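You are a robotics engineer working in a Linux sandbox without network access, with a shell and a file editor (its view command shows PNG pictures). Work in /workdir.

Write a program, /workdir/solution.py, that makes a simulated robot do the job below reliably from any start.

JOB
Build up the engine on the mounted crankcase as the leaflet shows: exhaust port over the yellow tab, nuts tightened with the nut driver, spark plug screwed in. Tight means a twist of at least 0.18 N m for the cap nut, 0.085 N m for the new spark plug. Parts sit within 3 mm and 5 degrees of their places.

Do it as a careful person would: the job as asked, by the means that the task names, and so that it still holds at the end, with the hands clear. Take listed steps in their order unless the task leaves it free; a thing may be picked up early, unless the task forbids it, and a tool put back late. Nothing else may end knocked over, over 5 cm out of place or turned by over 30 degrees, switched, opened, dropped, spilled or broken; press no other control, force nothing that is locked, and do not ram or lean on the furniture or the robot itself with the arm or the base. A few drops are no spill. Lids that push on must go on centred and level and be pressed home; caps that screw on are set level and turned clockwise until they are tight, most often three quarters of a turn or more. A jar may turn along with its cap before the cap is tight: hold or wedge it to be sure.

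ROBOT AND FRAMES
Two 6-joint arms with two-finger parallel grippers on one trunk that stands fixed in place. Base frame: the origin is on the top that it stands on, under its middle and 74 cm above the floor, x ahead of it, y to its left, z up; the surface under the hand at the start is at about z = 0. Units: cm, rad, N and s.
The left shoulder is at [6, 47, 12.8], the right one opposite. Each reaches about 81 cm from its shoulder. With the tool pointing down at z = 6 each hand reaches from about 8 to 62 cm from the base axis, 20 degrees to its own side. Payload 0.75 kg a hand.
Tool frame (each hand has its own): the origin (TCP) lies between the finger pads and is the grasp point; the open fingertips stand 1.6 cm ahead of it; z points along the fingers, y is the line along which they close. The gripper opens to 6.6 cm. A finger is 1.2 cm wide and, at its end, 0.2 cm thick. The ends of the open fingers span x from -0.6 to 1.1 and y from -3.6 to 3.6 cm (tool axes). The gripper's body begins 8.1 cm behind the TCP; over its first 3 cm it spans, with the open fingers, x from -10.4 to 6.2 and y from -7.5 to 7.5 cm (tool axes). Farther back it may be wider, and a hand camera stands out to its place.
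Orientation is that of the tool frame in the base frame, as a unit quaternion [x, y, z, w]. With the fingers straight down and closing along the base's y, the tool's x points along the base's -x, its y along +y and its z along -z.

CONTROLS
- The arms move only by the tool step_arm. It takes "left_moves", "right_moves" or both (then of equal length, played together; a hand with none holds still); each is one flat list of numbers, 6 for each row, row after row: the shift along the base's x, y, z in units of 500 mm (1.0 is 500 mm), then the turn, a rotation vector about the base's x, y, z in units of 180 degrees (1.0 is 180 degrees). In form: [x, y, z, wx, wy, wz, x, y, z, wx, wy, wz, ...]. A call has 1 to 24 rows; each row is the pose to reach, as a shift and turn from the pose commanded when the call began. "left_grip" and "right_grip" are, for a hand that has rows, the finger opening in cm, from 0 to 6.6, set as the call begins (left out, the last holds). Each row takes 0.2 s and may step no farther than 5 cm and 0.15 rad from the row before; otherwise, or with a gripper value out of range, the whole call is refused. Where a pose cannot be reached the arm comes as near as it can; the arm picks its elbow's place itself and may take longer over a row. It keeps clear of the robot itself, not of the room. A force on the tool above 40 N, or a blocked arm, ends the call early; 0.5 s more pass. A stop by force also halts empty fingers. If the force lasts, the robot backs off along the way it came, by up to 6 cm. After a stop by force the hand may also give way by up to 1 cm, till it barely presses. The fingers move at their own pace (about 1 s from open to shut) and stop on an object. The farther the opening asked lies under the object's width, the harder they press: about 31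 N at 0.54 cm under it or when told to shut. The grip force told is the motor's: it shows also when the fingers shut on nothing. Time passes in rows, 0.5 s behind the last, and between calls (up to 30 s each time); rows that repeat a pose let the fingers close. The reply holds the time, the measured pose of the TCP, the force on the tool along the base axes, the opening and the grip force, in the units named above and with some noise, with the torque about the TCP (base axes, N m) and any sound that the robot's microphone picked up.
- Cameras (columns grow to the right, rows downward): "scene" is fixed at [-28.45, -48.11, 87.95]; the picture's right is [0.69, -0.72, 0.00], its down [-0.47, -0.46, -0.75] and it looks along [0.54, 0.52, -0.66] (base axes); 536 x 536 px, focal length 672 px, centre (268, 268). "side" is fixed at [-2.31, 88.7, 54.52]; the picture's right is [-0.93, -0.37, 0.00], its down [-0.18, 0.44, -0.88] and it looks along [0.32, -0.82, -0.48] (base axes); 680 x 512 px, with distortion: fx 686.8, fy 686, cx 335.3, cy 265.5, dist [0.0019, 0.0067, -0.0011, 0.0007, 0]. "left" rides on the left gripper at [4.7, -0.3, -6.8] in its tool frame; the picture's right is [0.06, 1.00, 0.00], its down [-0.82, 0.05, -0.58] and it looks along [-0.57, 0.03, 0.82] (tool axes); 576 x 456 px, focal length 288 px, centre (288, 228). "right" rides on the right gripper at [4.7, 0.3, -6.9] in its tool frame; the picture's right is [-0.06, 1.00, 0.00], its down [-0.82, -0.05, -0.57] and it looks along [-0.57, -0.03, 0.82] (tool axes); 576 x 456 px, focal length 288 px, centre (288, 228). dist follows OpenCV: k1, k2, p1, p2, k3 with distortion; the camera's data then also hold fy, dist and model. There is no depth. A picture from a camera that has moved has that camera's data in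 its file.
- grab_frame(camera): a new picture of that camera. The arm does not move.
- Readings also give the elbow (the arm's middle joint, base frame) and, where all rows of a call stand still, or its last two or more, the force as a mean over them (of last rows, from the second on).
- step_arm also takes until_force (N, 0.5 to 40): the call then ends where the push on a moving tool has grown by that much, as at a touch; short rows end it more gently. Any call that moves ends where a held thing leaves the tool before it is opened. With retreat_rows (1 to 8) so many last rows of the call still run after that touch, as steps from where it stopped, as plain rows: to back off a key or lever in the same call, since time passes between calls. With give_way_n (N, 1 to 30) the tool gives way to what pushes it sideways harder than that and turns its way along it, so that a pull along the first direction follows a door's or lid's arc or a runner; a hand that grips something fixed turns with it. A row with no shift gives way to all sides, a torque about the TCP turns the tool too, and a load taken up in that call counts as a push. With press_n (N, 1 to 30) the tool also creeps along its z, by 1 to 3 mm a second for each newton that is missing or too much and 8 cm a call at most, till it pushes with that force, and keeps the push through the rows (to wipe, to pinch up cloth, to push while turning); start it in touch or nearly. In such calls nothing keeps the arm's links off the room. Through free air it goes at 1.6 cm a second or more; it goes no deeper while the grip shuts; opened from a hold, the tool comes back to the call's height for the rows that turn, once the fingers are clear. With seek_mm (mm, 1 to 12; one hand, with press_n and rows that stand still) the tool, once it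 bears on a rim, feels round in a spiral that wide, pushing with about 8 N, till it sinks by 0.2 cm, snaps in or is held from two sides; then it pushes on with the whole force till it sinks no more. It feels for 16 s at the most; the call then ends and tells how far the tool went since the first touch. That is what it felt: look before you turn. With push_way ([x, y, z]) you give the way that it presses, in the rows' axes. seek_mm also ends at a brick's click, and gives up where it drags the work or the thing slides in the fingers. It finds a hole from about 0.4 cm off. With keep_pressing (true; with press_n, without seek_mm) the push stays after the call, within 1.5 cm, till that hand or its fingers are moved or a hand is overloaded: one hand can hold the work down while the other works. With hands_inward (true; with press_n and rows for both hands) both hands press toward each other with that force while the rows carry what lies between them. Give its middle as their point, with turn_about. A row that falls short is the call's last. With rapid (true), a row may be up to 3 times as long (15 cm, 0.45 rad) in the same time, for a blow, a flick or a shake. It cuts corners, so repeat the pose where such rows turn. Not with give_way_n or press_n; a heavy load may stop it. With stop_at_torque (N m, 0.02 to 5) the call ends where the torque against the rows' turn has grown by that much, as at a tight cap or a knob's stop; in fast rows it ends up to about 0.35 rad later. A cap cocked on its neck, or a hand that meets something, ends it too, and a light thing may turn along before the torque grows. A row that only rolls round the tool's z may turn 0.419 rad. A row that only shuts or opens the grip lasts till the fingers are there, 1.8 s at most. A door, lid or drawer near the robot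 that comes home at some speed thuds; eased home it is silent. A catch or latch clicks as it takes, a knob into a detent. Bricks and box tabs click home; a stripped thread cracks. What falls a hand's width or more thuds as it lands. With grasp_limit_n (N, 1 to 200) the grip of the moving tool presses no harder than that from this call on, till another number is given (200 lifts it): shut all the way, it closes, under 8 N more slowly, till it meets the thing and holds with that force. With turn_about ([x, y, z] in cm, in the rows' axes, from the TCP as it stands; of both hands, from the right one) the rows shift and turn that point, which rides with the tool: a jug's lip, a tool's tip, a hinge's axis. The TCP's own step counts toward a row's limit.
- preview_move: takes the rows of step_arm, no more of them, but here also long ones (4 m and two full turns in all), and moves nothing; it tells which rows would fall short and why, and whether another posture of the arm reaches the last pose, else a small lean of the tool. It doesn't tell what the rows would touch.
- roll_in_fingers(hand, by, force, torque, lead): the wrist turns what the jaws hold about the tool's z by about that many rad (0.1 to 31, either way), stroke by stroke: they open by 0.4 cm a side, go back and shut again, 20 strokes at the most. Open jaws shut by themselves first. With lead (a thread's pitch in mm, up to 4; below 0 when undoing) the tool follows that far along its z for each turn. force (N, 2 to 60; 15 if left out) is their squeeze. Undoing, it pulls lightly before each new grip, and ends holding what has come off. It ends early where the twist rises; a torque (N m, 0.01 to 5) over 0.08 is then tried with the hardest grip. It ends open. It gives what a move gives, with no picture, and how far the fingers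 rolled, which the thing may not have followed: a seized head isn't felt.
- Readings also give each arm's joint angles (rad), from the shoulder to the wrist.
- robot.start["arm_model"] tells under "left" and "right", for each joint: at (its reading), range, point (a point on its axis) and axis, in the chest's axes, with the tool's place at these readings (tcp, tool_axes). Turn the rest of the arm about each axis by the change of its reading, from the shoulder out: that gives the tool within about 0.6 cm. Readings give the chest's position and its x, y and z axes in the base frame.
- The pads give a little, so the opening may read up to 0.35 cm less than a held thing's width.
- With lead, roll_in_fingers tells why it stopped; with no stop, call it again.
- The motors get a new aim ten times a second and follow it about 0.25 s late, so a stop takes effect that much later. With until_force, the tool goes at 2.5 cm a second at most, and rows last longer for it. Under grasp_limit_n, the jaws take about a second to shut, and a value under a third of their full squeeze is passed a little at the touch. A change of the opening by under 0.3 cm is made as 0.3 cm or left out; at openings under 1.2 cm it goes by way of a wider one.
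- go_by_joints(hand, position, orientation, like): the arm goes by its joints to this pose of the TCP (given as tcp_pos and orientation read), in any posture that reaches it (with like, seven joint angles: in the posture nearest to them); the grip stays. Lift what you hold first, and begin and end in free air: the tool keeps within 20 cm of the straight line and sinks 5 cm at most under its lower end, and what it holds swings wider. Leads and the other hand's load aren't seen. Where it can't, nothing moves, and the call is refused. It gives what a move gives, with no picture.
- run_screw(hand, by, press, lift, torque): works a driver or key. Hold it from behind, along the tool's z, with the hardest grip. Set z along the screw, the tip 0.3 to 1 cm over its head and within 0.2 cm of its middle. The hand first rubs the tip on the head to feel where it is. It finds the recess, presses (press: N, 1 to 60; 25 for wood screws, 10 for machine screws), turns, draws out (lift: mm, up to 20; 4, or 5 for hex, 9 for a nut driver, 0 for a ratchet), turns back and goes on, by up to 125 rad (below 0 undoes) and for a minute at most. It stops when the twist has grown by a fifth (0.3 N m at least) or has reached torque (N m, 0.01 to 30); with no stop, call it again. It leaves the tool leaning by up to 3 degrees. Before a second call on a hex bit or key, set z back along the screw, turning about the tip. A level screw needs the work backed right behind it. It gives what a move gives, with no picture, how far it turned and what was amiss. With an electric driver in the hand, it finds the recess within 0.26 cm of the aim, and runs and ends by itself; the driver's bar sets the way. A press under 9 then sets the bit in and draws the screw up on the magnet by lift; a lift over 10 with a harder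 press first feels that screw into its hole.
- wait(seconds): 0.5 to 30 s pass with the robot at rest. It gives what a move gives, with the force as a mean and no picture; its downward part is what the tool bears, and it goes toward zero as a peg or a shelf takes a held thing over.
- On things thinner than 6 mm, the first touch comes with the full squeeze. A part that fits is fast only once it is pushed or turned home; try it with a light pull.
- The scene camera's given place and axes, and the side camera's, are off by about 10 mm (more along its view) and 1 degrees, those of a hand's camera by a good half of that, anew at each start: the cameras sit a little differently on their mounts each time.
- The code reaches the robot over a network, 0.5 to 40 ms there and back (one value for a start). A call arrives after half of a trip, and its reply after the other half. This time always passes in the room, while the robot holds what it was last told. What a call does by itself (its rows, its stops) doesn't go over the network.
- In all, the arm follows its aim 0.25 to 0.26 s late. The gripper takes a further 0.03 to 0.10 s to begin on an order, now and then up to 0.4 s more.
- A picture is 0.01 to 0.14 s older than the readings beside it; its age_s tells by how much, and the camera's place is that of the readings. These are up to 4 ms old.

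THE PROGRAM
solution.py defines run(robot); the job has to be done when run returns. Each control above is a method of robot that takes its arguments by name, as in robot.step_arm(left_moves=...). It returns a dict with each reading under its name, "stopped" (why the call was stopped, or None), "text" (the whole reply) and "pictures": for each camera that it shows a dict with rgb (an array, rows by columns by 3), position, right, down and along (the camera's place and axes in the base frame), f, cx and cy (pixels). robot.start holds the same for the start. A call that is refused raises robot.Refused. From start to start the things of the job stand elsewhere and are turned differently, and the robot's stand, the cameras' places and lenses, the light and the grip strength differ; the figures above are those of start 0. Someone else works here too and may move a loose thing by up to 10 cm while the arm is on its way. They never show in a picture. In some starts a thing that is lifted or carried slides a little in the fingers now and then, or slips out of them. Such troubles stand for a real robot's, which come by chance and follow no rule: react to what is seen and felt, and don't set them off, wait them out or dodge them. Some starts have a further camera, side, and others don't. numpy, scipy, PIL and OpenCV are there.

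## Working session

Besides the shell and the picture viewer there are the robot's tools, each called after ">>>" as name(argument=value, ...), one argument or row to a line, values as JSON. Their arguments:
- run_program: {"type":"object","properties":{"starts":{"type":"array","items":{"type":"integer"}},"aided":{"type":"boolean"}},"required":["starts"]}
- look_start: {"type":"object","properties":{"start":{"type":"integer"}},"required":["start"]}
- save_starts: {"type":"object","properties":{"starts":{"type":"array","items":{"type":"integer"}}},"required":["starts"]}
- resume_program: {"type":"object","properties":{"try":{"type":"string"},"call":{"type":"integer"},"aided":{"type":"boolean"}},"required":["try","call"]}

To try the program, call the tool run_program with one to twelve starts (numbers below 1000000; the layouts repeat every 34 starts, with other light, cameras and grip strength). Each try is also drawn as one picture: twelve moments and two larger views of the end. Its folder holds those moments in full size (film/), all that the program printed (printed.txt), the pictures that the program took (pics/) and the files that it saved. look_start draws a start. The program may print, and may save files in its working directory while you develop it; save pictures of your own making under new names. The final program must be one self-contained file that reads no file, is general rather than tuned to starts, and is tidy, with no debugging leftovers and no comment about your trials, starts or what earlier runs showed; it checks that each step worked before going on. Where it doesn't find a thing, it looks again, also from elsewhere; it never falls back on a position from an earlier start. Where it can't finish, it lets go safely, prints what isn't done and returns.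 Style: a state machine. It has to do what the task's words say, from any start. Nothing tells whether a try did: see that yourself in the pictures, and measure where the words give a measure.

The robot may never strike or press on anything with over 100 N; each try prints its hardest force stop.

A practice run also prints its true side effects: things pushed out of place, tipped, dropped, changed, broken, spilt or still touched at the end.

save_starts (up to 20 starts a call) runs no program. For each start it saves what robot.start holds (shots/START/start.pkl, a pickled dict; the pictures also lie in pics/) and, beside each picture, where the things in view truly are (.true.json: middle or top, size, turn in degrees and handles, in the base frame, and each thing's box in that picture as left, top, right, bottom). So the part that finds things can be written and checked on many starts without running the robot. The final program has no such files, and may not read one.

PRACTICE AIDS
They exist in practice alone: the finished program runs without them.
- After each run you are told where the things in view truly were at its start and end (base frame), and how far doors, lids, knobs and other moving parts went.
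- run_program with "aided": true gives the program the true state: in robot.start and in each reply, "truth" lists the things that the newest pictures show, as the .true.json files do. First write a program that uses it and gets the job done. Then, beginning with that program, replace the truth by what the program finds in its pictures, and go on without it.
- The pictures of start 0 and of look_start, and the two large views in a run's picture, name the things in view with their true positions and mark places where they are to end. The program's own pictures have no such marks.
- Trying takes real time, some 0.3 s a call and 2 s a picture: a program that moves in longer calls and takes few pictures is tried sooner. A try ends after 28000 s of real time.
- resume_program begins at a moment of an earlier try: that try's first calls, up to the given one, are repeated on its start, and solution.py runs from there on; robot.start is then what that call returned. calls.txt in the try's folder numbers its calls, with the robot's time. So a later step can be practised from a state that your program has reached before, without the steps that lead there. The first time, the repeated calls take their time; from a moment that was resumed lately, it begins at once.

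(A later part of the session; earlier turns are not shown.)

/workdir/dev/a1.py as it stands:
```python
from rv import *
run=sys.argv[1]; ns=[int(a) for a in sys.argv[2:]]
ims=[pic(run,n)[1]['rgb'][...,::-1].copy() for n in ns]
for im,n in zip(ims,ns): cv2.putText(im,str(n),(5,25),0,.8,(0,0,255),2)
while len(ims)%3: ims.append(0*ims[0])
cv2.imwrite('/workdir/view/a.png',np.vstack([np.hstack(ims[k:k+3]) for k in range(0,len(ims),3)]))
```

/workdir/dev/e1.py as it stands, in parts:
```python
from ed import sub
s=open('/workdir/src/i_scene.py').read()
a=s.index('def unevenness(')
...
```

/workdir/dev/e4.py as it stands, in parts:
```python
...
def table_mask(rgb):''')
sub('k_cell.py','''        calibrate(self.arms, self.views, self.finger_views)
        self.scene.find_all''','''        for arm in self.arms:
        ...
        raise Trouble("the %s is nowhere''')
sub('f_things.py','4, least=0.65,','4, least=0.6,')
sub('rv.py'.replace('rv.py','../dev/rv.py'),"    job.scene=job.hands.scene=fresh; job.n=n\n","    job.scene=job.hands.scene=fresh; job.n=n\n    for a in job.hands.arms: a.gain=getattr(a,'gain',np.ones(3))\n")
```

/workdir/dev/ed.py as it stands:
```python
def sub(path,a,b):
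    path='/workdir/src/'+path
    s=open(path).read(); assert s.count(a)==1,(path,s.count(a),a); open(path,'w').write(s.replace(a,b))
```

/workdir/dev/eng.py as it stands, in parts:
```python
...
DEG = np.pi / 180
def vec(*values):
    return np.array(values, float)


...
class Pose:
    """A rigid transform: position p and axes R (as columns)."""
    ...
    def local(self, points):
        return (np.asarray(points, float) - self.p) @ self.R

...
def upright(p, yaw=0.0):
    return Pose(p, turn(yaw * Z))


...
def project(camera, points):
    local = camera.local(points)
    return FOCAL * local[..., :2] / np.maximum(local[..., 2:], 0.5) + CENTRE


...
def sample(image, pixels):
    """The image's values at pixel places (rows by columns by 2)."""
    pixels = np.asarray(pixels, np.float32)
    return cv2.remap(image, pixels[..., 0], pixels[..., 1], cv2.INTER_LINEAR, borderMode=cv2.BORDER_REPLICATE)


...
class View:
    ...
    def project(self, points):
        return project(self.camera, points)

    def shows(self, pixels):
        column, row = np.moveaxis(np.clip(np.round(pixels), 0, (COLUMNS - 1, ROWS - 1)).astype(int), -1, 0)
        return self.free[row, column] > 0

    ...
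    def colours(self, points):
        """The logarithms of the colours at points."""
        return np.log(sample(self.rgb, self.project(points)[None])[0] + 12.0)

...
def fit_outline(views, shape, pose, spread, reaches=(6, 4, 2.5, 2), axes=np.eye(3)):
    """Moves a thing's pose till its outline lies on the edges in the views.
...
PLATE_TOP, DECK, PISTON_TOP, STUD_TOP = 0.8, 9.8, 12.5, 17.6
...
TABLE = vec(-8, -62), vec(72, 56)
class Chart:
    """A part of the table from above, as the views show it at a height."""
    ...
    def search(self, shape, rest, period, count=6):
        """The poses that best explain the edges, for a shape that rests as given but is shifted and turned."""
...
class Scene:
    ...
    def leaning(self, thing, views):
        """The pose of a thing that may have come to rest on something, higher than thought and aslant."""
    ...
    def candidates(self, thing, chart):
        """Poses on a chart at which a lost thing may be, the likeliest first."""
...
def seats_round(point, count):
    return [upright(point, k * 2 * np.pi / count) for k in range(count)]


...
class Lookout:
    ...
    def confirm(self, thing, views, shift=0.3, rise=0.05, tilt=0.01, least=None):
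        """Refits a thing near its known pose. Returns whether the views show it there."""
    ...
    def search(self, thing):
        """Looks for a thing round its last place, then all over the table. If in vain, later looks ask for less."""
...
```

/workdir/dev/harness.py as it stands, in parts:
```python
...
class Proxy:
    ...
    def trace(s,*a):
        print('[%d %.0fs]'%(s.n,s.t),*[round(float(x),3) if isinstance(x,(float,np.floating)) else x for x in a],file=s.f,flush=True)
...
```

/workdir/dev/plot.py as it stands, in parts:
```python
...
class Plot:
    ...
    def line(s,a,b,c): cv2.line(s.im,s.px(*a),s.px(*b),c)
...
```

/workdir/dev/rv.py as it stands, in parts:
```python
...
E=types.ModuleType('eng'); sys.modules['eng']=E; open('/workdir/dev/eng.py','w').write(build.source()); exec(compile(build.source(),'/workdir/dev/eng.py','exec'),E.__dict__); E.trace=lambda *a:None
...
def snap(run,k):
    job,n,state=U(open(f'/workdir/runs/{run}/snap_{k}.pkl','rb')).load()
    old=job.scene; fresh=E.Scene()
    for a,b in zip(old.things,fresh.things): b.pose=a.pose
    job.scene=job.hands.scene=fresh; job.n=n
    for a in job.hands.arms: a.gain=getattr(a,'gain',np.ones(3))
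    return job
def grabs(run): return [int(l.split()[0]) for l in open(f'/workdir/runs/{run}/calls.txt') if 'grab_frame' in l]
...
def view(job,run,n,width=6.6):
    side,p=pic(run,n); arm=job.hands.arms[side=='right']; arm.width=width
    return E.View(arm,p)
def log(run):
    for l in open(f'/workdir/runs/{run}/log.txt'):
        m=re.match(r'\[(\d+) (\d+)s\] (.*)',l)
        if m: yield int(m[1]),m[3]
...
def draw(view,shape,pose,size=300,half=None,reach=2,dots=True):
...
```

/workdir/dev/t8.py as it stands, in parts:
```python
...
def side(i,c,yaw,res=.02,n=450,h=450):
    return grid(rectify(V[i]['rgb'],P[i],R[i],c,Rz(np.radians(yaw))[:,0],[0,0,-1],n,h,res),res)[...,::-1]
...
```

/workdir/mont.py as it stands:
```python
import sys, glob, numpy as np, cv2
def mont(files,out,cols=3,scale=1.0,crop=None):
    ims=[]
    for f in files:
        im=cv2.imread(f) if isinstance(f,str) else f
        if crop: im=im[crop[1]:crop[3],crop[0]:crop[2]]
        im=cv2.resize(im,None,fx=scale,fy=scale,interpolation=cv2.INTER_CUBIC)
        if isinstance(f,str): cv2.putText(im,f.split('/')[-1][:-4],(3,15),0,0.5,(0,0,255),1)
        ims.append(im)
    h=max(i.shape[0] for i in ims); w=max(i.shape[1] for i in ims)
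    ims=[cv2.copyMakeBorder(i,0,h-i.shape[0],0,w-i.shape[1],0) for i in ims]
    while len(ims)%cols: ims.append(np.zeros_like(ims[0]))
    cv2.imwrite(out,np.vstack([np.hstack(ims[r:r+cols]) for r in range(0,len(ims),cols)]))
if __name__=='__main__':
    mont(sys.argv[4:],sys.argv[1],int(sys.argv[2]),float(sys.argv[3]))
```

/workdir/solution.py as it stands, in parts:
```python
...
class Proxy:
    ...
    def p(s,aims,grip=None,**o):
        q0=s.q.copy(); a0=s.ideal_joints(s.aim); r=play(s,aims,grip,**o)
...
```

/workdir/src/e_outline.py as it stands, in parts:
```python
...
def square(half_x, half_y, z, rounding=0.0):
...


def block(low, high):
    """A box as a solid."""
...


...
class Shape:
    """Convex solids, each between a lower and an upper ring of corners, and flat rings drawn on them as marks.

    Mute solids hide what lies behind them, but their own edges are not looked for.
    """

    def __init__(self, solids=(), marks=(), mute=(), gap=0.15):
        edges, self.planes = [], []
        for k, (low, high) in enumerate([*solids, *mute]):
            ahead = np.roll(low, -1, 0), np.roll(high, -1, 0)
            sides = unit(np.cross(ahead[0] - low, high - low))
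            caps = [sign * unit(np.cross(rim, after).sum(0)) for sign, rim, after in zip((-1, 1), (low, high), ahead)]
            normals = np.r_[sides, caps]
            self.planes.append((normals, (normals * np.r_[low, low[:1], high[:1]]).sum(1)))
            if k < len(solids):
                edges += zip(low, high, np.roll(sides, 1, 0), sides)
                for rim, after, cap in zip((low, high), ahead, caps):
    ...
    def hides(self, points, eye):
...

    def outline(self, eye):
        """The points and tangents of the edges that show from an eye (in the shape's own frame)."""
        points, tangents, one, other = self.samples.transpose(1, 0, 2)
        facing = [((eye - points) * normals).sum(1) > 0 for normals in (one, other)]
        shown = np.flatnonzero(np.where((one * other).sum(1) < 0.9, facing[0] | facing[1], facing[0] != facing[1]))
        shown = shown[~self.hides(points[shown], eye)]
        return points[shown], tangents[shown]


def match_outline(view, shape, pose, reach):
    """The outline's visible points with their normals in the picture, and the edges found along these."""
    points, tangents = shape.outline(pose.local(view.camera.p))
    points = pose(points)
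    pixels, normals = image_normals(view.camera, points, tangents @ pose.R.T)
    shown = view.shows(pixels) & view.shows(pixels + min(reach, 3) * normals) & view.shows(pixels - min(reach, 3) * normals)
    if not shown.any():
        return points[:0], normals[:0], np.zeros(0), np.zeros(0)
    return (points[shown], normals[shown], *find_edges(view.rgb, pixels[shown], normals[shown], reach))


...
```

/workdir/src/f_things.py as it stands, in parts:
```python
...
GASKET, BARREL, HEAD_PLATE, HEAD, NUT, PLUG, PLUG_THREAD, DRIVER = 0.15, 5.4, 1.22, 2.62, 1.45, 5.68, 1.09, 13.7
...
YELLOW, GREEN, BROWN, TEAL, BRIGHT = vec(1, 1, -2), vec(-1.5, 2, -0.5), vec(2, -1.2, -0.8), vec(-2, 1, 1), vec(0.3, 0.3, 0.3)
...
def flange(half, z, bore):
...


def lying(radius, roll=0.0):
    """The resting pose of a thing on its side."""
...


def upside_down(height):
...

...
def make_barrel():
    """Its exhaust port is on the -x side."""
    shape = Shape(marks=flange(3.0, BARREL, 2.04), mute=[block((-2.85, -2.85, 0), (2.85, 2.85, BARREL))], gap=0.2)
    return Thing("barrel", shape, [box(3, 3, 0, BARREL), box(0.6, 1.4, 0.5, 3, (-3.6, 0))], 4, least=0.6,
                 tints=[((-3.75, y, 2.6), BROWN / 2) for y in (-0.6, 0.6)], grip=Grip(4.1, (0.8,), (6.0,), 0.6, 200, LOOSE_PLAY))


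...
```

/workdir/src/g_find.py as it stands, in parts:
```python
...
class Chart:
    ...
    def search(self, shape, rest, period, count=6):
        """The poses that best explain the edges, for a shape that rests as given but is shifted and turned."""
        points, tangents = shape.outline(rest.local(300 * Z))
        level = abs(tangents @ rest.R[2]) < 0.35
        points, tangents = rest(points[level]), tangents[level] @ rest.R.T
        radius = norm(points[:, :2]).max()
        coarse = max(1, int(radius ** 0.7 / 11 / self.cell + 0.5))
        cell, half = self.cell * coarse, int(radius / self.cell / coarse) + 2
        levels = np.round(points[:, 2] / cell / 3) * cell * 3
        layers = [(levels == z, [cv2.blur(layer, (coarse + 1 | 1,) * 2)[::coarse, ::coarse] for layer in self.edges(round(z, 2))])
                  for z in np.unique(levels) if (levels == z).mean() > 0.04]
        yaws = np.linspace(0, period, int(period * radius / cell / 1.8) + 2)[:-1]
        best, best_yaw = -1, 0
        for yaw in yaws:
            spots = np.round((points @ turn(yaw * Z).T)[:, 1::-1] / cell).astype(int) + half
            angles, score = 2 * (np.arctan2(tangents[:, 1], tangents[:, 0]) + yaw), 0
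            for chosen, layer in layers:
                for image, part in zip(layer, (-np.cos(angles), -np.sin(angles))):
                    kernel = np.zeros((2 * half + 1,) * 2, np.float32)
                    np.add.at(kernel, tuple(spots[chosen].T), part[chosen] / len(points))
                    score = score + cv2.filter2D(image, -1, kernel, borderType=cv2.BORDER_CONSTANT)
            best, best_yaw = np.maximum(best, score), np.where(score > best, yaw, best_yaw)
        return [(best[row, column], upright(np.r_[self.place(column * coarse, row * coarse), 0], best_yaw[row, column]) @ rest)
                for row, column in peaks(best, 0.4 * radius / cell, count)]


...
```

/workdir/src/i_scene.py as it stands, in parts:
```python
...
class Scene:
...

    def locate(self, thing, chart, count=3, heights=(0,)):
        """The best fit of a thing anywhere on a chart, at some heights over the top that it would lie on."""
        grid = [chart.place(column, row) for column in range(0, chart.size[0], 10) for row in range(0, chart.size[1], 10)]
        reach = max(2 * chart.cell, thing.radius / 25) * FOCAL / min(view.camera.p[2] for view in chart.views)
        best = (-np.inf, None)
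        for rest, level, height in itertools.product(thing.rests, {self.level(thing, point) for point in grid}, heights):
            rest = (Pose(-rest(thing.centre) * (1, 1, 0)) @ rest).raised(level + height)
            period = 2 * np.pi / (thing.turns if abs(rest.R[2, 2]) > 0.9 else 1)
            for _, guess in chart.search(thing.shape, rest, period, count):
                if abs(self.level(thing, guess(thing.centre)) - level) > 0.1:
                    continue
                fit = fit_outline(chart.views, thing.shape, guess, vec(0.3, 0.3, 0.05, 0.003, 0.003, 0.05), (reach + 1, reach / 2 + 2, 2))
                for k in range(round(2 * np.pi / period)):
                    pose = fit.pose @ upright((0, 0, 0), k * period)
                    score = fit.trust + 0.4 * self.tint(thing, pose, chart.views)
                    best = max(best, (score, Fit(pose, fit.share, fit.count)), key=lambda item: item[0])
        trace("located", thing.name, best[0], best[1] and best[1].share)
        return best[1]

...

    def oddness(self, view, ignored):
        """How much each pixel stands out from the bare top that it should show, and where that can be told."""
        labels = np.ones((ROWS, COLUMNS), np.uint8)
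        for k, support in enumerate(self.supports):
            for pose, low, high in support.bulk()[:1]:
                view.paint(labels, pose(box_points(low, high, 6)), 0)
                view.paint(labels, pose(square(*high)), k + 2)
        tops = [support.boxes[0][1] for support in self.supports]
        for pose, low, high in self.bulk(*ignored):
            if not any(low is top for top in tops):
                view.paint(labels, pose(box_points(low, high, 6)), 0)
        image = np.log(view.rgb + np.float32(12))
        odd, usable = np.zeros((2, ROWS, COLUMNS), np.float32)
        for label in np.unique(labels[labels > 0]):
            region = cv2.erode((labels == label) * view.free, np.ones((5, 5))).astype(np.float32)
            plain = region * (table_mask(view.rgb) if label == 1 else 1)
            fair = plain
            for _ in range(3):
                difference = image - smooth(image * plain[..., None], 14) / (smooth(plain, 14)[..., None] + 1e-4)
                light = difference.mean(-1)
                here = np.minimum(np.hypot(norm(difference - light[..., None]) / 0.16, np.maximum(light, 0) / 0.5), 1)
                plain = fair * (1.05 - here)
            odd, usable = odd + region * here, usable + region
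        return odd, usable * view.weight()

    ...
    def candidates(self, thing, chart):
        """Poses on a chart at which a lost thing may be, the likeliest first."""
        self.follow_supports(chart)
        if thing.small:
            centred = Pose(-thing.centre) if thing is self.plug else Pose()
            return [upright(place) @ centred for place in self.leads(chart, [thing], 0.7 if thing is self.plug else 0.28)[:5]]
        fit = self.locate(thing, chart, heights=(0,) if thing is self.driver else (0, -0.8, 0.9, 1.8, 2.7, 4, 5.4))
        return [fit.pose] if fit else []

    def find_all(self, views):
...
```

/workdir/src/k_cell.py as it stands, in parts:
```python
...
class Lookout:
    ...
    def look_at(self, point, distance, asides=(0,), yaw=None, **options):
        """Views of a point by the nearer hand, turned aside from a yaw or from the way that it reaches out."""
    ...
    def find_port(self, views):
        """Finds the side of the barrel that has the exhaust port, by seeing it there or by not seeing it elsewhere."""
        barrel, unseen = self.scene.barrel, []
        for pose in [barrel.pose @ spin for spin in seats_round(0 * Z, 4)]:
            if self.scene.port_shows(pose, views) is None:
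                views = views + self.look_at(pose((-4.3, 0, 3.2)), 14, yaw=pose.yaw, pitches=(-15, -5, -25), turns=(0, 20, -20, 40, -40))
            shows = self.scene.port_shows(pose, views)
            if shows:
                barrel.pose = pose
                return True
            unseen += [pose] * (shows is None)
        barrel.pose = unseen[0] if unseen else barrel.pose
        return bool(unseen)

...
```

View /workdir/view/a.png

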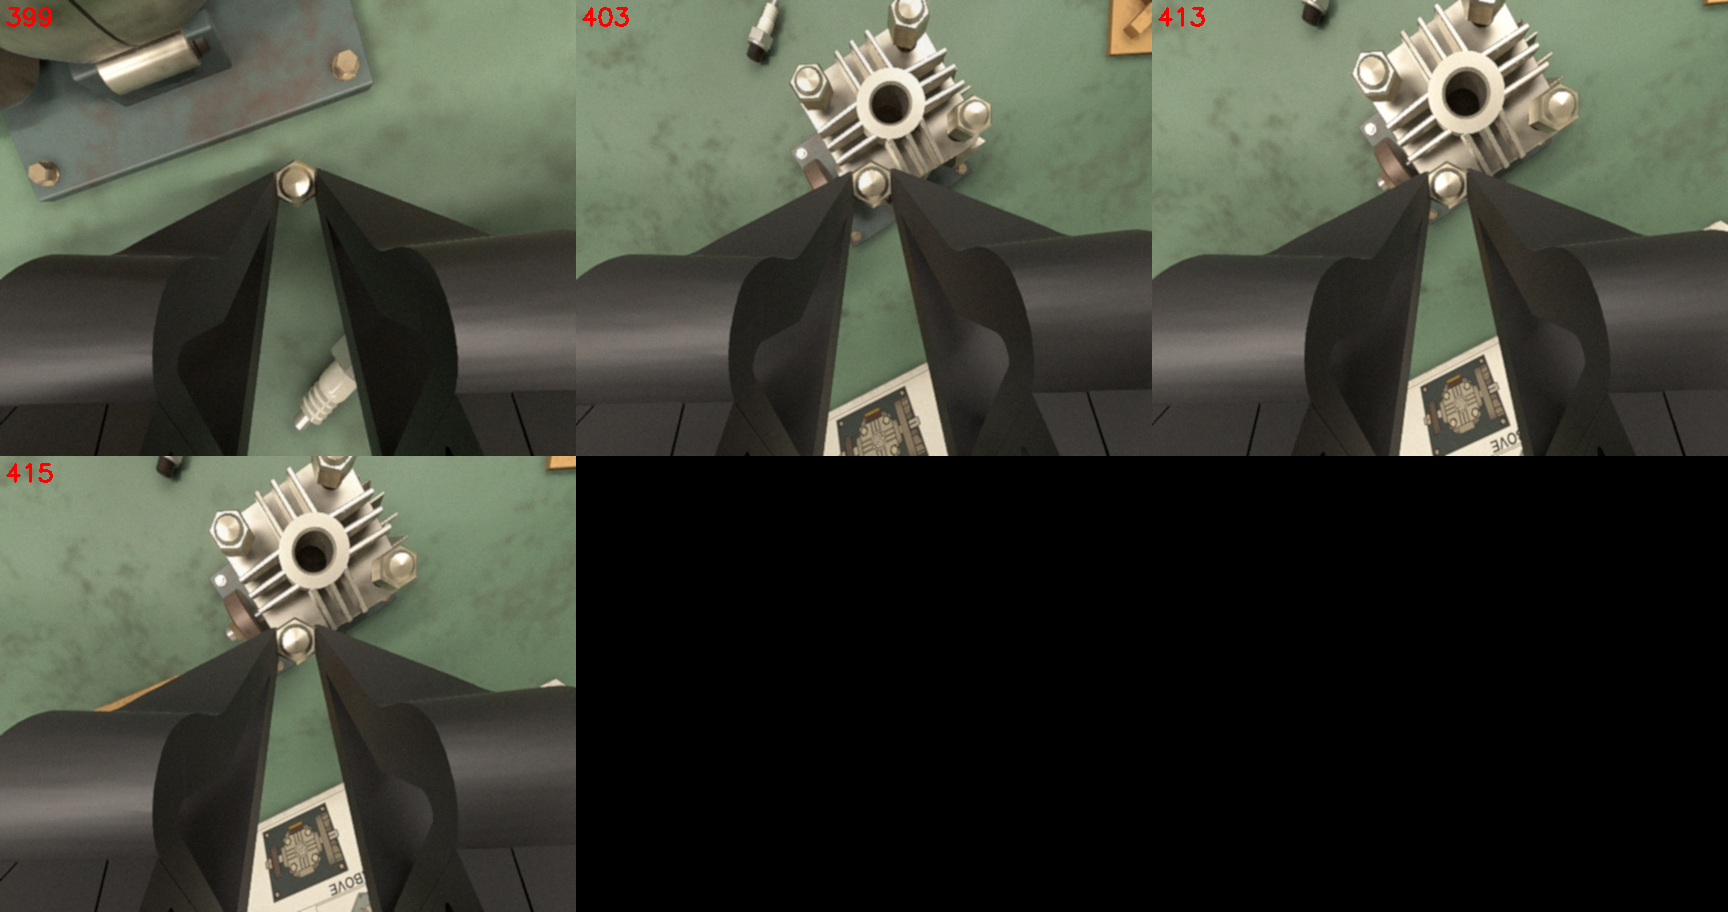

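```bash
cd /workdir && ls runs | sed 's/_start.*//' | uniq -c | tr '\n' ' '; echo; for r in $(grep -l XDROP runs/*/log.txt); do echo -n "$(dirname $r | sed 's/runs.//'): drops $(grep -c XDROP $r) ; "; grep "XGIVEUP\|TIME UP" $r | sed 's/.*XGIVEUP//' | tr '\n' ';'; echo; done; grep -h "left the tool\|left the fingers" runs/02[4-9]*/log.txt runs/030*/log.txt | wc -l
```

```text
      1 003       1 004       4 005       1 006       1 007       1 008       2 009       3 010       4 011       1 012       1 013       1 014       1 015      12 016      12 017      12 018       1 019      12 020       1 021      12 022      12 023      12 024      12 025       1 026      12 027      12 030 
022_start1: drops 8 ;  fit the barrel; fit the head gasket; fit the head; screw in the spark plug;
022_start12: drops 8 ;  start cap nut 1; tighten cap nut 1;
022_start14: drops 8 ; 
022_start18: drops 8 ;  start cap nut 2;
022_start2: drops 8 ; 
022_start23: drops 8 ;  fit the head; screw in the spark plug;
022_start26: drops 8 ;  fit the head gasket;
022_start29: drops 8 ;  tighten cap nut 1; put the driver back;
022_start3: drops 8 ;  fit the barrel; screw in the spark plug;
022_start31: drops 8 ; 
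022_start5: drops 8 ;  tighten cap nut 1; put the driver back;
022_start8: drops 8 ; 
25
```

```bash
cd /workdir/dev && cat > a14.py <<'EOF'
import glob,re,collections
C=collections.Counter()
for f in sorted(glob.glob('/workdir/runs/0[23][0-9]_start*/log.txt')):
    run=f.split('/')[-2]
    if run[:3] not in('024','025','027','030'): continue
    step='';state=''
    for l in open(f):
        m=re.search(r'== (\w+) (.*)',l)
        if m: state,step=m[1],m[2]
        if ('> ' in l and ('left the' in l or 'slipped' in l or 'no longer' in l)) or 'slipped out' in l:
            print(run,l.split(']')[0],state,step,'|',l.split('|')[-1][:70].strip()); C[re.sub(r' \d','',step)]+=1
print(C)
EOF
python3 a14.py
```

```text
024_start137 [294 500s put start cap nut 2 | stopped in row 3 (right hand): the held thing left the tool; the comm
024_start138 [90 201s put fit the base gasket | stopped in row 4 (left hand): the held thing left the tool; the comma
024_start139 [226 395s put fit the head gasket | stopped in row 5 (left hand): the held thing left the tool; the comma
024_start141 [88 205s put fit the base gasket | heard: thud stopped in row 14 (left hand): the held thing left the to
024_start148 [143 291s put fit the barrel | stopped in row 5 (right hand): the held thing left the tool; the comm
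024_start148 [179 361s put fit the barrel | stopped in row 6 (right hand): the held thing left the tool; the comm
024_start150 [362 644s put start cap nut 3 | stops so far: 1, the hardest at 47 N stopped in row 9 (left hand): th
024_start150 [366 649s put start cap nut 3 | [366 649s] TROUBLE the cap nut 3 slipped out of the fingers
025_start174 [218 396s put start cap nut 1 | stopped in row 5 (right hand): the held thing left the tool; the comm
025_start179 [124 251s put fit the barrel | stopped in row 5 (left hand): the held thing left the tool; the comma
025_start195 [396 658s put tighten cap nut 1 | stopped in row 6 (right hand): the held thing left the tool; the comm
025_start197 [666 1373s put screw in the spark plug | heard: thud stopped in row 10 (right hand): the held thing left the t
025_start200 [268 460s take start cap nut 2 | stopped in row 4 (right hand): the held thing left the tool; the comm
027_start212 [424 756s put tighten cap nut 2 | heard: thud stops so far: 1, the hardest at 40 N stopped in row 1 (le
027_start220 [673 1290s put screw in the spark plug | stopped in row 1 (right hand): the held thing left the tool; the comm
027_start220 [692 1318s put screw in the spark plug | stopped in row 5 (right hand): the held thing left the tool; the comm
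027_start223 [307 527s put start cap nut 3 | stopped in row 1 (right hand): the held thing left the tool; the comm
027_start230 [129 256s take fit the base gasket | stopped in row 13 (right hand): the held thing left the tool; the com
027_start232 [87 201s put fit the base gasket | heard: thud stopped in row 13 (left hand): the held thing left the to
027_start232 [710 1422s put screw in the spark plug | stopped in row 1 (right hand): the held thing left the tool; the comm
030_start243 [173 335s put fit the head gasket | stopped in row 19 (left hand): the held thing left the tool; the comm
030_start243 [205 390s take fit the head gasket | stopped in row 3 (left hand): the held thing left the tool; the comma
030_start243 [225 426s take fit the head gasket | stopped in row 3 (left hand): the held thing left the tool; the comma
030_start243 [245 459s put fit the head gasket | heard: thud stopped in row 14 (left hand): the held thing left the to
030_start252 [871 1934s put screw in the spark plug | stopped in row 8 (right hand): the held thing left the tool; the comm
Counter({'start cap nut': 6, 'fit the head gasket': 5, 'screw in the spark plug': 5, 'fit the base gasket': 4, 'fit the barrel': 3, 'tighten cap nut': 2})
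```

```bash
cd /workdir && ls runs/022_start23 | head -30; for s in 1 12 14 18 2 23 26 29 3 31 5 8; do echo "-- $s"; grep -A12 "XDROP \(head\|barrel\) row" runs/022_start$s/log.txt | grep "XDROP\|truth" | awk '/XDROP/{print; c=0} /truth/{if(c++==0) print}' | cut -c1-150; done
```

```text
calls.txt
eng_used.py
film
film.png
log.txt
moves.pkl
pics
printed.txt
snap_0.pkl
snap_10.pkl
snap_11.pkl
snap_12.pkl
snap_13.pkl
snap_6.pkl
snap_7.pkl
snap_8.pkl
solution.py
-- 1
[158 311s] XDROP barrel row 4 of 13 [20.09  5.58  8.52] 15.211
[168 329s]    truth [22.4, 2.3, 3.0] [0.0, 6.0] yaw 14.0 tilt 90 mine [20.23  5.85  2.7 ]
[532 984s] XDROP head row 3 of 16 [41.43 38.81  6.82] 0.828
[539 995s]    truth [41.6, 39.4, 1.6] [0.0, 3.2] yaw 17.0 tilt 6 mine [41.4  38.74  1.31]
-- 12
[151 312s] XDROP barrel row 6 of 8 [ 37.43 -15.3   21.22] 0.773
[158 320s]    truth [37.9, -15.4, 2.7] [0.0, 5.4] yaw 167.0 tilt 0 mine [ 37.34 -15.33   2.7 ]
[260 466s] XDROP head row 1 of 8 [37.16  5.88  5.03] 0.361
[268 478s]    truth [37.4, 5.7, 1.3] [0.0, 2.6] yaw -96.0 tilt 0 mine [36.76  6.53  1.27]
-- 14
[154 305s] XDROP barrel row 3 of 8 [47.35  3.55 10.22] 0.805
[161 316s]    truth [45.9, 3.0, 2.7] [0.0, 5.4] yaw -8.0 tilt 0 mine [47.56  3.54  2.7 ]
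[336 595s] XDROP head row 5 of 6 [18.8  16.58 16.1 ] 0.996
[343 604s]    truth [19.6, 15.6, 1.3] [0.0, 2.6] yaw 83.0 tilt 0 mine [18.79 16.56  1.31]
-- 18
[153 296s] XDROP barrel row 4 of 6 [11.   -0.86 15.2 ] 1.083
[160 306s]    truth [11.0, -1.1, 2.7] [0.0, 5.4] yaw -2.0 tilt 0 mine [10.7  -0.8   2.67]
[247 427s] XDROP head row 4 of 8 [33.22 27.   15.89] 0.901
[254 438s]    truth [33.2, 27.0, 1.3] [0.0, 2.6] yaw 3.0 tilt 0 mine [33.24 26.94  1.31]
-- 2
[161 304s] XDROP barrel row 4 of 6 [41.65 -5.55 14.47] 0.511
[169 316s]    truth [40.7, -5.5, 2.7] [0.0, 5.4] yaw -91.0 tilt 0 mine [41.78 -5.57  2.7 ]
[263 449s] XDROP head row 6 of 8 [37.34  8.91 20.88] 0.579
[270 460s]    truth [37.1, 9.0, 1.3] [0.0, 2.6] yaw -16.0 tilt 0 mine [37.4   8.9   1.31]
-- 23
[141 272s] XDROP barrel row 5 of 6 [23.9  20.39 16.5 ] 1.393
[148 280s]    truth [23.2, 22.4, 2.7] [0.0, 5.4] yaw 78.0 tilt 0 mine [23.88 20.25  2.69]
[266 444s] XDROP head row 6 of 8 [18.77 28.98 20.69] 0.317
[273 452s]    truth [18.6, 29.0, 1.3] [0.0, 2.6] yaw 33.0 tilt 0 mine [18.78 28.9   1.31]
-- 26
[142 272s] XDROP barrel row 6 of 41 [52.07 18.21  4.59] 23.837
[150 284s]    truth [51.8, 16.0, 2.7] [0.0, 5.4] yaw 18.0 tilt 0 mine [52.16 18.    2.7 ]
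[373 706s] XDROP head row 1 of 34 [14.72 11.06  2.47] 2.57
[383 724s]    truth [15.4, 11.4, 1.3] [0.0, 2.6] yaw -138.0 tilt 0 mine [14.18 11.13  1.21]
-- 29
[136 270s] XDROP barrel row 1 of 8 [42.45 16.26  5.06] 0.197
[143 281s]    truth [42.3, 15.8, 2.7] [0.0, 5.4] yaw -76.0 tilt 0 mine [41.8  17.07  2.63]
[238 414s] XDROP head row 5 of 6 [16.21 27.9  16.65] 0.52
[245 424s]    truth [16.9, 27.7, 1.3] [0.0, 2.6] yaw -76.0 tilt 0 mine [16.05 27.69  1.24]
-- 3
[158 299s] XDROP barrel row 1 of 4 [35.51 10.15  3.89] 0.965
[167 311s]    truth [34.2, 17.2, 3.9] [0.0, 7.7] yaw 8.0 tilt 83 mine [35.58 10.23  2.7 ]
[293 522s] XDROP head row 6 of 8 [16.04 16.03 21.47] 0.84
[300 532s]    truth [15.6, 16.2, 1.3] [0.0, 2.6] yaw 13.0 tilt 0 mine [15.92 16.26  1.21]
-- 31
[157 303s] XDROP barrel row 2 of 8 [-0.26 16.75  8.36] 0.694
[164 312s]    truth [-0.8, 16.6, 2.7] [0.0, 5.4] yaw -144.0 tilt 0 mine [-0.25 18.11  2.7 ]
[269 457s] XDROP head row 3 of 8 [24.84 17.85 12.19] 1.01
[276 468s]    truth [25.4, 17.5, 1.3] [0.0, 2.6] yaw 159.0 tilt 0 mine [24.94 17.81  1.31]
-- 5
[147 296s] XDROP barrel row 5 of 6 [ 4.14 11.91 15.99] 0.729
[155 308s]    truth [7.2, 9.5, 2.7] [0.0, 5.4] yaw 14.0 tilt 0 mine [ 4.31 11.88  2.7 ]
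[305 549s] XDROP head row 2 of 10 [10.74  3.46  9.05] 0.188
[313 560s]    truth [10.8, 3.5, 1.3] [0.0, 2.6] yaw -52.0 tilt 0 mine [10.58  3.41  1.31]
-- 8
[149 298s] XDROP barrel row 6 of 8 [-3.63 21.09 21.32] 0.853
[156 307s]    truth [-3.4, 32.4, 2.7] [0.0, 5.4] yaw -55.0 tilt 0 mine [-3.29 21.38  2.64]
[324 563s] XDROP head row 5 of 6 [13.09 28.06 16.75] 0.515
[331 571s]    truth [13.7, 28.2, 1.3] [0.0, 2.6] yaw -91.0 tilt 0 mine [13.29 27.91  1.25]
```

```bash
cd /workdir/dev && cat a12.py; python3 a1.py 022_start1 168 171 && cp ../view/a.png ../view/b.png && python3 a1.py 022_start3 167 169 && python3 -c "
import cv2,numpy as np
a=cv2.imread('../view/a.png')[:,:1152];b=cv2.imread('../view/b.png')[:,:1152];cv2.imwrite('../view/a.png',np.vstack([b,a]))"; grep -n "port\|fit the barrel" ../runs/030_start256/log.txt | cut -c1-120
```

```text
from rv import *
run='022_start1'; job=snap(run,1); sc=job.scene
vs=[view(job,run,n) for n in (168,171)]
print(sc.crankcase.pose.p,sc.crankcase.pose.yaw)
ims=[]
for v in vs:
    c=Chart([v],vec(17.4,-2.7),vec(27.4,7.3),.0125); im=c.warp(v,v.rgb,6.0)[::-1,:,::-1].copy(); ims.append(im)
    for k in range(11): cv2.line(im,(80*k,0),(80*k,10),(0,0,255)); cv2.line(im,(0,80*k),(10,80*k),(0,0,255))
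cv2.imwrite('/workdir/view/a.png',np.hstack(ims))
122:[117 230s] == find fit the barrel
125:[121 240s] port 90.13 []
127:[124 244s] port 90.13 [0.44]
128:[124 244s] == decide fit the barrel
130:[124 244s] == take fit the barrel
140:[135 257s] == put fit the barrel
162:[151 278s] == find fit the barrel
165:[155 285s] port 0.187 []
167:[158 289s] port 0.187 [0.56]
168:[158 289s] == decide fit the barrel
170:[158 289s] == advance fit the barrel
779:[729 1607s] == report []
```

View /workdir/view/a.png

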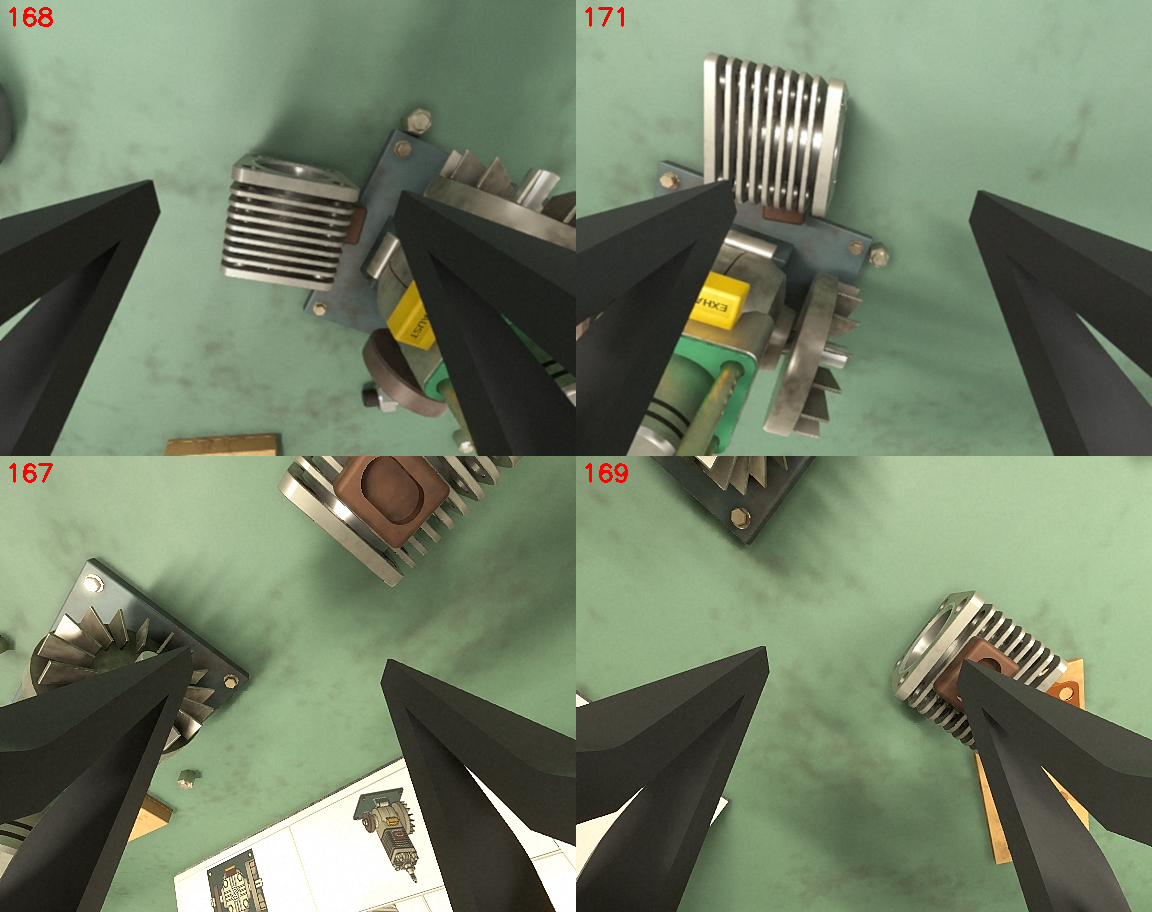

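```bash
cd /workdir/dev && cat > a12.py <<'EOF'
from rv import *
ims=[]
for run in ('030_start256','030_start240','030_start239'):
    job=snap(run,2); b=job.scene.barrel
    ns=[n for n,l in log(run) if l.startswith('port') and not l.endswith('[]') and n<=job.n]
    v=view(job,run,ns[-1])
    pose=fit_outline([v],b.shape,b.pose,vec(.3,.3,.1,.01,.01,.03)).pose
    y,z=np.meshgrid(np.arange(-3.5,3.5,.0125),np.arange(6,-.6,-.0125))
    im=sample(v.rgb,v.project(pose(np.stack([0*y-3,y,z],-1))))[...,::-1].copy()
    prof=np.r_[im[:,100:130],][...,1].mean(1)+im[:,430:460,1].mean(1); d=np.gradient(ndimage.gaussian_filter1d(prof,2))
    print(run,[(round(z[k,0],2),int(np.sign(d[k]))) for k in range(1,len(d)-1) if abs(d[k])>4 and abs(d[k])>=max(abs(d[k-1]),abs(d[k+1]))])
    for k in range(13): cv2.line(im,(0,40*k),(14 if k%2==0 else 6,40*k),(0,0,255))
    ims.append(im)
cv2.imwrite('/workdir/view/a.png',np.hstack(ims))
EOF
python3 a12.py | sed 's/np.float64//g'
```

```text
030_start256 [((5.8), 1), ((4.97), -1), ((4.64), 1), ((4.36), -1), ((4.07), 1), ((3.79), -1), ((3.49), 1), ((3.24), -1), ((2.92), 1), ((2.66), -1), ((2.39), 1), ((2.14), -1), ((1.81), 1), ((1.54), -1), ((1.26), 1), ((0.64), 1)]
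030_start240 [((5.84), 1), ((5.51), 1), ((5.36), -1), ((4.99), -1), ((4.71), 1), ((4.49), -1), ((4.15), 1), ((3.94), -1), ((3.57), 1), ((3.34), -1), ((3.04), 1), ((2.79), -1), ((2.46), 1), ((2.19), -1), ((1.9), 1), ((1.62), -1), ((1.35), 1), ((1.07), -1), ((0.74), 1), ((-0.13), 1)]
030_start239 [((5.84), 1), ((5.5), 1), ((5.39), -1), ((5.01), -1), ((4.69), 1), ((4.55), -1), ((4.41), -1), ((4.12), 1), ((3.99), -1), ((3.56), 1), ((3.41), -1), ((3.0), 1), ((2.85), -1), ((2.45), 1), ((2.26), -1), ((1.86), 1), ((1.71), -1), ((1.3), 1), ((1.16), -1), ((0.7), 1), ((0.51), -1), ((-0.03), 1), ((-0.23), -1)]
```

View /workdir/view/a.png

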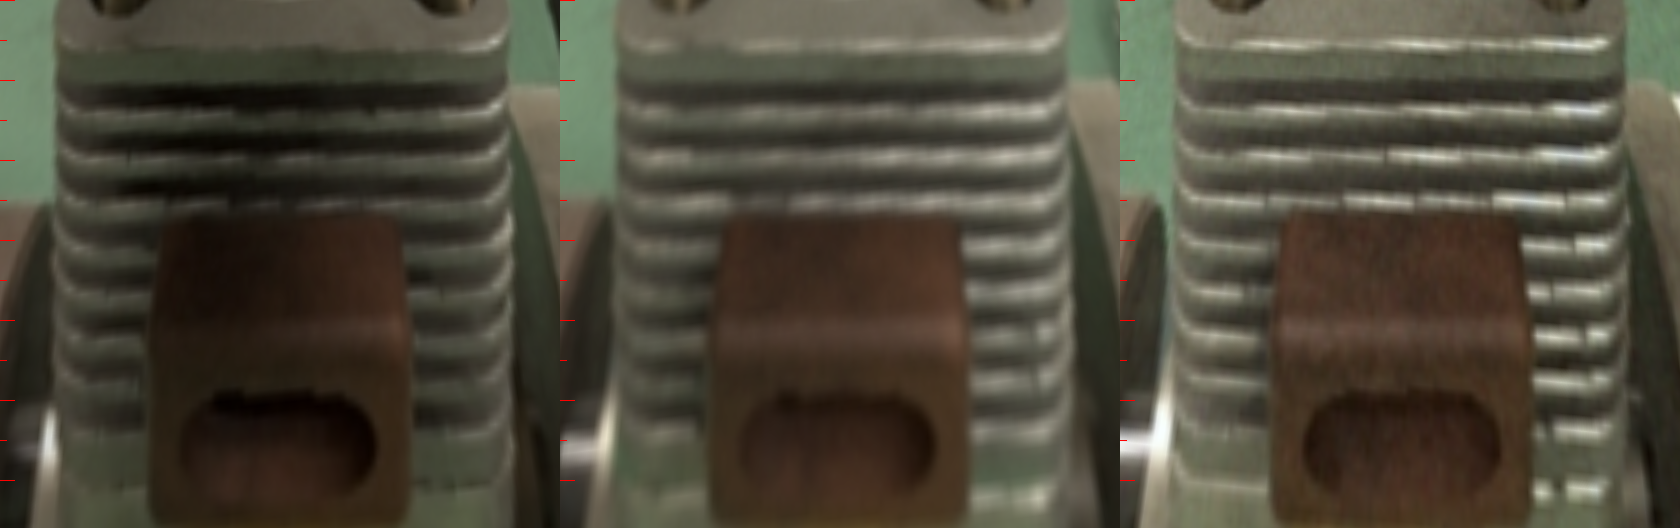

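```bash
cd /workdir && cp -r src /tmp/src_030 && cp -r src dev/src_030 && cd dev && cat ed.py && python3 - <<'EOF'
from ed import sub
sub('e_outline.py','''    Mute solids hide what lies behind them, but their own edges are not looked for.
    """

    def __init__(self, solids=(), marks=(), mute=(), gap=0.15):
        edges, self.planes = [], []
''','''    Mute solids hide what lies behind them, but their own edges are not looked for. toppled is another shape, that
    takes over when the thing is on its side.
    """

    def __init__(self, solids=(), marks=(), mute=(), gap=0.15, toppled=None):
        edges, self.planes, self.toppled = [], [], toppled
''')
sub('e_outline.py','''    def outline(self, eye):
        """The points and tangents of the edges that show from an eye (in the shape's own frame)."""
        points, tangents, one, other = self.samples.transpose(1, 0, 2)
''','''    def outline(self, pose, viewpoint):
        """The points and tangents (in the shape's own frame) of the edges that show at a pose."""
        if self.toppled and pose.tilt > 1:
            return self.toppled.outline(pose, viewpoint)
        eye, (points, tangents, one, other) = pose.local(viewpoint), self.samples.transpose(1, 0, 2)
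''')
sub('e_outline.py','shape.outline(pose.local(view.camera.p))','shape.outline(pose, view.camera.p)')
sub('g_find.py','shape.outline(rest.local(300 * Z))','shape.outline(rest, 300 * Z)')
sub('f_things.py','''    shape = Shape(marks=flange(3.0, BARREL, 2.04), mute=[block((-2.85, -2.85, 0), (2.85, 2.85, BARREL))], gap=0.2)
''','''    core, fins = [block((-2.85, -2.85, 0), (2.85, 2.85, BARREL))], 1.0 + 0.565 * np.arange(7)
    rims = [square(3, 3, z, 0.6) for z in (0.6, *fins, *(fins + 0.23), 4.95)]
    toppled = Shape(marks=flange(3.0, 0, 2.1) + rims + flange(3.0, BARREL, 2.04), mute=core, gap=0.3)
    shape = Shape(marks=flange(3.0, BARREL, 2.04), mute=core, gap=0.2, toppled=toppled)
''')
sub('i_scene.py','''    def locate(self, thing, chart, count=3, heights=(0,)):''','''    def locate(self, thing, chart, count=3, heights=(0,), rests=None):''')
sub('i_scene.py','itertools.product(thing.rests, {self.level','itertools.product(rests or thing.rests, {self.level')
sub('i_scene.py','''        fit = self.locate(thing, chart, heights=(0,) if thing is self.driver else (0, -0.8, 0.9, 1.8, 2.7, 4, 5.4))
        return [fit.pose] if fit else []
''','''        fits = [self.locate(thing, chart, heights=(0,) if thing is self.driver else (0, -0.8, 0.9, 1.8, 2.7, 4, 5.4))]
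        if thing is self.barrel:
            fits.append(self.locate(thing, chart, heights=(0, 0.7), rests=[lying(3.0)]))
        return [fit.pose for fit in sorted(filter(None, fits), key=lambda fit: -fit.share)]
''')
sub('i_scene.py','''    def oddness(self, view, ignored):''','''    def port_on_side(self, views):
        """The pose of the toppled barrel, rolled and turned end over end till its port is where the views are dark brown."""
        spots = np.array([(-3.65, y, z) for y in (-0.8, 0, 0.8) for z in (1.0, 1.8)])

        def brownness(pose):
            seen = [view.colours(pose([spot]))[0] @ (BROWN - BRIGHT) for view in views for spot in spots
                    if view.shows(view.project(pose(spot))) and not self.barrel.shape.hides(spot[None], pose.local(view.camera.p))[0]]
            trace("brown", pose.R[:, 0], pose.R[:, 2], len(seen), np.median(seen) if seen else None)
            return np.median(seen) if seen else -4.0

        return max((self.barrel.pose @ end @ spin for end in (Pose(), upside_down(BARREL)) for spin in seats_round(0 * Z, 4)), key=brownness)

    def oddness(self, view, ignored):''')
sub('k_cell.py','''        barrel, unseen = self.scene.barrel, []
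''','''        barrel, unseen = self.scene.barrel, []
        if barrel.pose.tilt > 1:
            barrel.pose = self.scene.port_on_side(views + self.look_at(barrel.pose(barrel.centre), 17, (-90, 180)))
            return True
''')
EOF
grep -n "outline(" ../src/*.py | grep -v fit_outline; W=150 ./lg.sh 022 1 158 215 | grep -v "miss\|anchor"| head -50;  W=150 ./lg.sh 022 3 158 200 | grep -v "miss\|anchor"| head -40; ls ../runs/022_start3/*.pkl
```

```text
def sub(path,a,b):
    path='/workdir/src/'+path
    s=open(path).read(); assert s.count(a)==1,(path,s.count(a),a); open(path,'w').write(s.replace(a,b))
../src/e_outline.py:80:    def outline(self, pose, viewpoint):
../src/e_outline.py:83:            return self.toppled.outline(pose, viewpoint)
../src/e_outline.py:91:def match_outline(view, shape, pose, reach):
../src/e_outline.py:93:    points, tangents = shape.outline(pose, view.camera.p)
../src/e_outline.py:112:            points, normals, found, contrast = match_outline(view, shape, pose, reach)
../src/g_find.py:45:        points, tangents = shape.outline(rest, 300 * Z)
[158 311s] XDROP barrel row 4 of 13 [20.09  5.58  8.52] 15.211
[160 314s] TROUBLE the right arm was stopped on its way
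[160 314s] == recover fit the barrel
[163 317s] == find fit the barrel
[168 329s]    truth [22.4, 2.3, 3.0] [0.0, 6.0] yaw 14.0 tilt 90 mine [20.23  5.85  2.7 ]
[171 334s]    truth [22.4, 2.3, 3.0] [0.0, 6.0] yaw 14.0 tilt 90 mine [20.23  5.85  2.7 ]
[171 334s] leaning 0.167 [20.54  5.61  2.28] 1.072
[171 334s] confirm barrel 0.142 66.42 tint -0.157 [ 0.64  0.05 -0.02] [ 0.02  0.08 -1.88]
[171 334s] == search fit the barrel
[175 344s]    look
[177 347s]    look
[179 349s]    look
[181 352s]    look
[183 355s]    look
[185 359s]    look
[187 361s]    look
[189 362s]    look
[193 372s]    look
[195 374s]    look
[197 377s]    look
[199 380s]    look
[201 382s]    look
[203 386s]    look
[205 388s]    look
[207 390s]    look
[209 396s] located peg board 1.222 0.933
[209 396s] located gasket rest 1.063 0.776
[209 396s] located driver stand 1.065 0.801
[209 396s] located barrel 0.905 0.55
[212 413s]    truth [22.4, 2.3, 3.0] [0.0, 6.0] yaw 14.0 tilt 90 mine [31.95  1.78  7.36]
[158 299s] XDROP barrel row 1 of 4 [35.51 10.15  3.89] 0.965
[160 303s] TROUBLE the left arm was stopped on its way
[160 303s] == recover fit the barrel
[164 307s] == find fit the barrel
[167 311s]    truth [34.2, 17.2, 3.9] [0.0, 7.7] yaw 8.0 tilt 83 mine [35.58 10.23  2.7 ]
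[169 314s]    truth [34.2, 17.2, 3.9] [0.0, 7.7] yaw 8.0 tilt 83 mine [35.58 10.23  2.7 ]
[169 314s] leaning 0.087 [35.84  9.92  3.33] 9.796
[169 314s] confirm barrel 0.092 42.857 tint -0.082 [-0.04  0.7   0.03] [-0.    0.04  4.88]
[169 314s] == search fit the barrel
[172 324s]    look
[174 326s]    look
[176 328s]    look
[178 331s]    look
[180 334s]    look
[182 338s]    look
[184 340s]    look
[186 342s]    look
[190 351s]    look
[192 354s]    look
[194 356s]    look
[196 359s]    look
[198 362s]    look
[200 366s]    look
../runs/022_start3/moves.pkl
../runs/022_start3/snap_0.pkl
../runs/022_start3/snap_10.pkl
../runs/022_start3/snap_11.pkl
../runs/022_start3/snap_12.pkl
../runs/022_start3/snap_13.pkl
../runs/022_start3/snap_6.pkl
../runs/022_start3/snap_8.pkl
../runs/022_start3/snap_9.pkl
```

```bash
cd /workdir/dev && cat > a15.py <<'EOF'
from rv import *
E.trace=lambda *a:print('   ',*a) if a[0] in('located','leaning','brown') else None
ims=[]
for run,sweep,close in (('022_start1',range(175,208),(168,171)),('022_start3',range(172,205),(167,169))):
    job=snap(run,0); sc=job.scene; b=sc.barrel
    sc.gaskets[0].pose=sc.crankcase.pose@upright(DECK*Z)
    vs=[view(job,run,n) for n in grabs(run) if n in sweep]; cl=[view(job,run,n) for n in close]
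    t=time.time(); c=sc.candidates(b,Chart(vs,*TABLE,0.14)); print(run,len(vs),time.time()-t,[(p(b.centre),p.tilt/DEG) for p in c])
    b.pose=[p for p in c if p.tilt>1][0]
    b.pose=sc.leaning(b,cl); print(job.hands.confirm(b,cl,.6,.1), b.pose(b.centre), b.pose.tilt/DEG)
    b.pose=sc.port_on_side(cl); print(b.pose.R)
    for v in cl:
        print(fit_outline([v],b.shape,b.pose,vec(.3,.3,.05,.02,.02,.1))[1:]); ims.append(draw(v,b.shape,b.pose,420))
cv2.imwrite('/workdir/view/a.png',np.hstack(ims))
EOF
python3 a15.py
```

```text
    located peg board 1.2224707419557252 0.9330365953170857
    located gasket rest 1.0634816840100672 0.776197876352652
    located driver stand 1.0650031924636327 0.8012524515572365
    located barrel 0.9048602680020797 0.5495972978434973
    located barrel 0.8670207899724429 0.6113058928146768
022_start1 16 28.25741219520569 [(array([21.55,  2.34,  3.66]), np.float64(90.00121025642235)), (array([31.95,  1.78,  7.36]), np.float64(0.056025224683364946))]
    leaning 0.6361024975776672 [21.44  1.9   3.01] 88.56077658838689
True [21.44  1.91  3.02] 88.42537299728933
    brown [-0.98 -0.16  0.11] [-0.16  0.99  0.03] 0 None
    brown [ 0.12 -0.01  0.99] [-0.16  0.99  0.03] 0 None
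    brown [ 0.98  0.16 -0.11] [-0.16  0.99  0.03] 12 -4.762927831400095
    brown [-0.12  0.01 -0.99] [-0.16  0.99  0.03] 12 -3.763596599562904
    brown [-0.98 -0.16  0.11] [ 0.16 -0.99 -0.03] 0 None
    brown [-0.12  0.01 -0.99] [ 0.16 -0.99 -0.03] 12 -4.501754986807266
    brown [ 0.98  0.16 -0.11] [ 0.16 -0.99 -0.03] 12 -4.707530249047123
    brown [ 0.12 -0.01  0.99] [ 0.16 -0.99 -0.03] 0 None
[[-0.12 -0.98 -0.16]
 [ 0.01 -0.16  0.99]
 [-0.99  0.11  0.03]]
(0.6884430646896362, 569.3424072265625)
(0.6414130926132202, 511.20623779296875)
    located peg board 1.238582121752065 0.9105612279381603
    located gasket rest 1.18244753812673 0.8680521627674337
    located driver stand 1.1522897438498707 0.8601819706679602
    located barrel 1.1195168854873887 0.7504774508947673
    located barrel 0.7123359719436522 0.7408927712947209
022_start3 16 26.713446140289307 [(array([32.17, -3.43,  7.31]), np.float64(0.0473882070093105)), (array([34.62, 16.47,  3.02]), np.float64(89.71127931738287))]
    leaning 0.763925313949585 [34.57 16.86  3.21] 83.18705735339536
True [34.57 16.86  3.21] 83.20173163883257
    brown [-0.99 -0.12 -0.01] [-0.12  0.99  0.12] 4 -4.044292008316322
    brown [ 0.01 -0.12  0.99] [-0.12  0.99  0.12] 0 None
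    brown [0.99 0.12 0.01] [-0.12  0.99  0.12] 6 -4.738297370066247
    brown [-0.01  0.12 -0.99] [-0.12  0.99  0.12] 9 -3.1201545356192986
    brown [-0.99 -0.12 -0.01] [ 0.12 -0.99 -0.12] 4 -4.292861066761571
    brown [-0.01  0.12 -0.99] [ 0.12 -0.99 -0.12] 1 -3.52631820773978
    brown [0.99 0.12 0.01] [ 0.12 -0.99 -0.12] 6 -4.6652520616162745
    brown [ 0.01 -0.12  0.99] [ 0.12 -0.99 -0.12] 0 None
[[-0.01 -0.99 -0.12]
 [ 0.12 -0.12  0.99]
 [-0.99 -0.01  0.12]]
(0.6655429601669312, 168.3823699951172)
(0.8461964726448059, 357.09490966796875)
```

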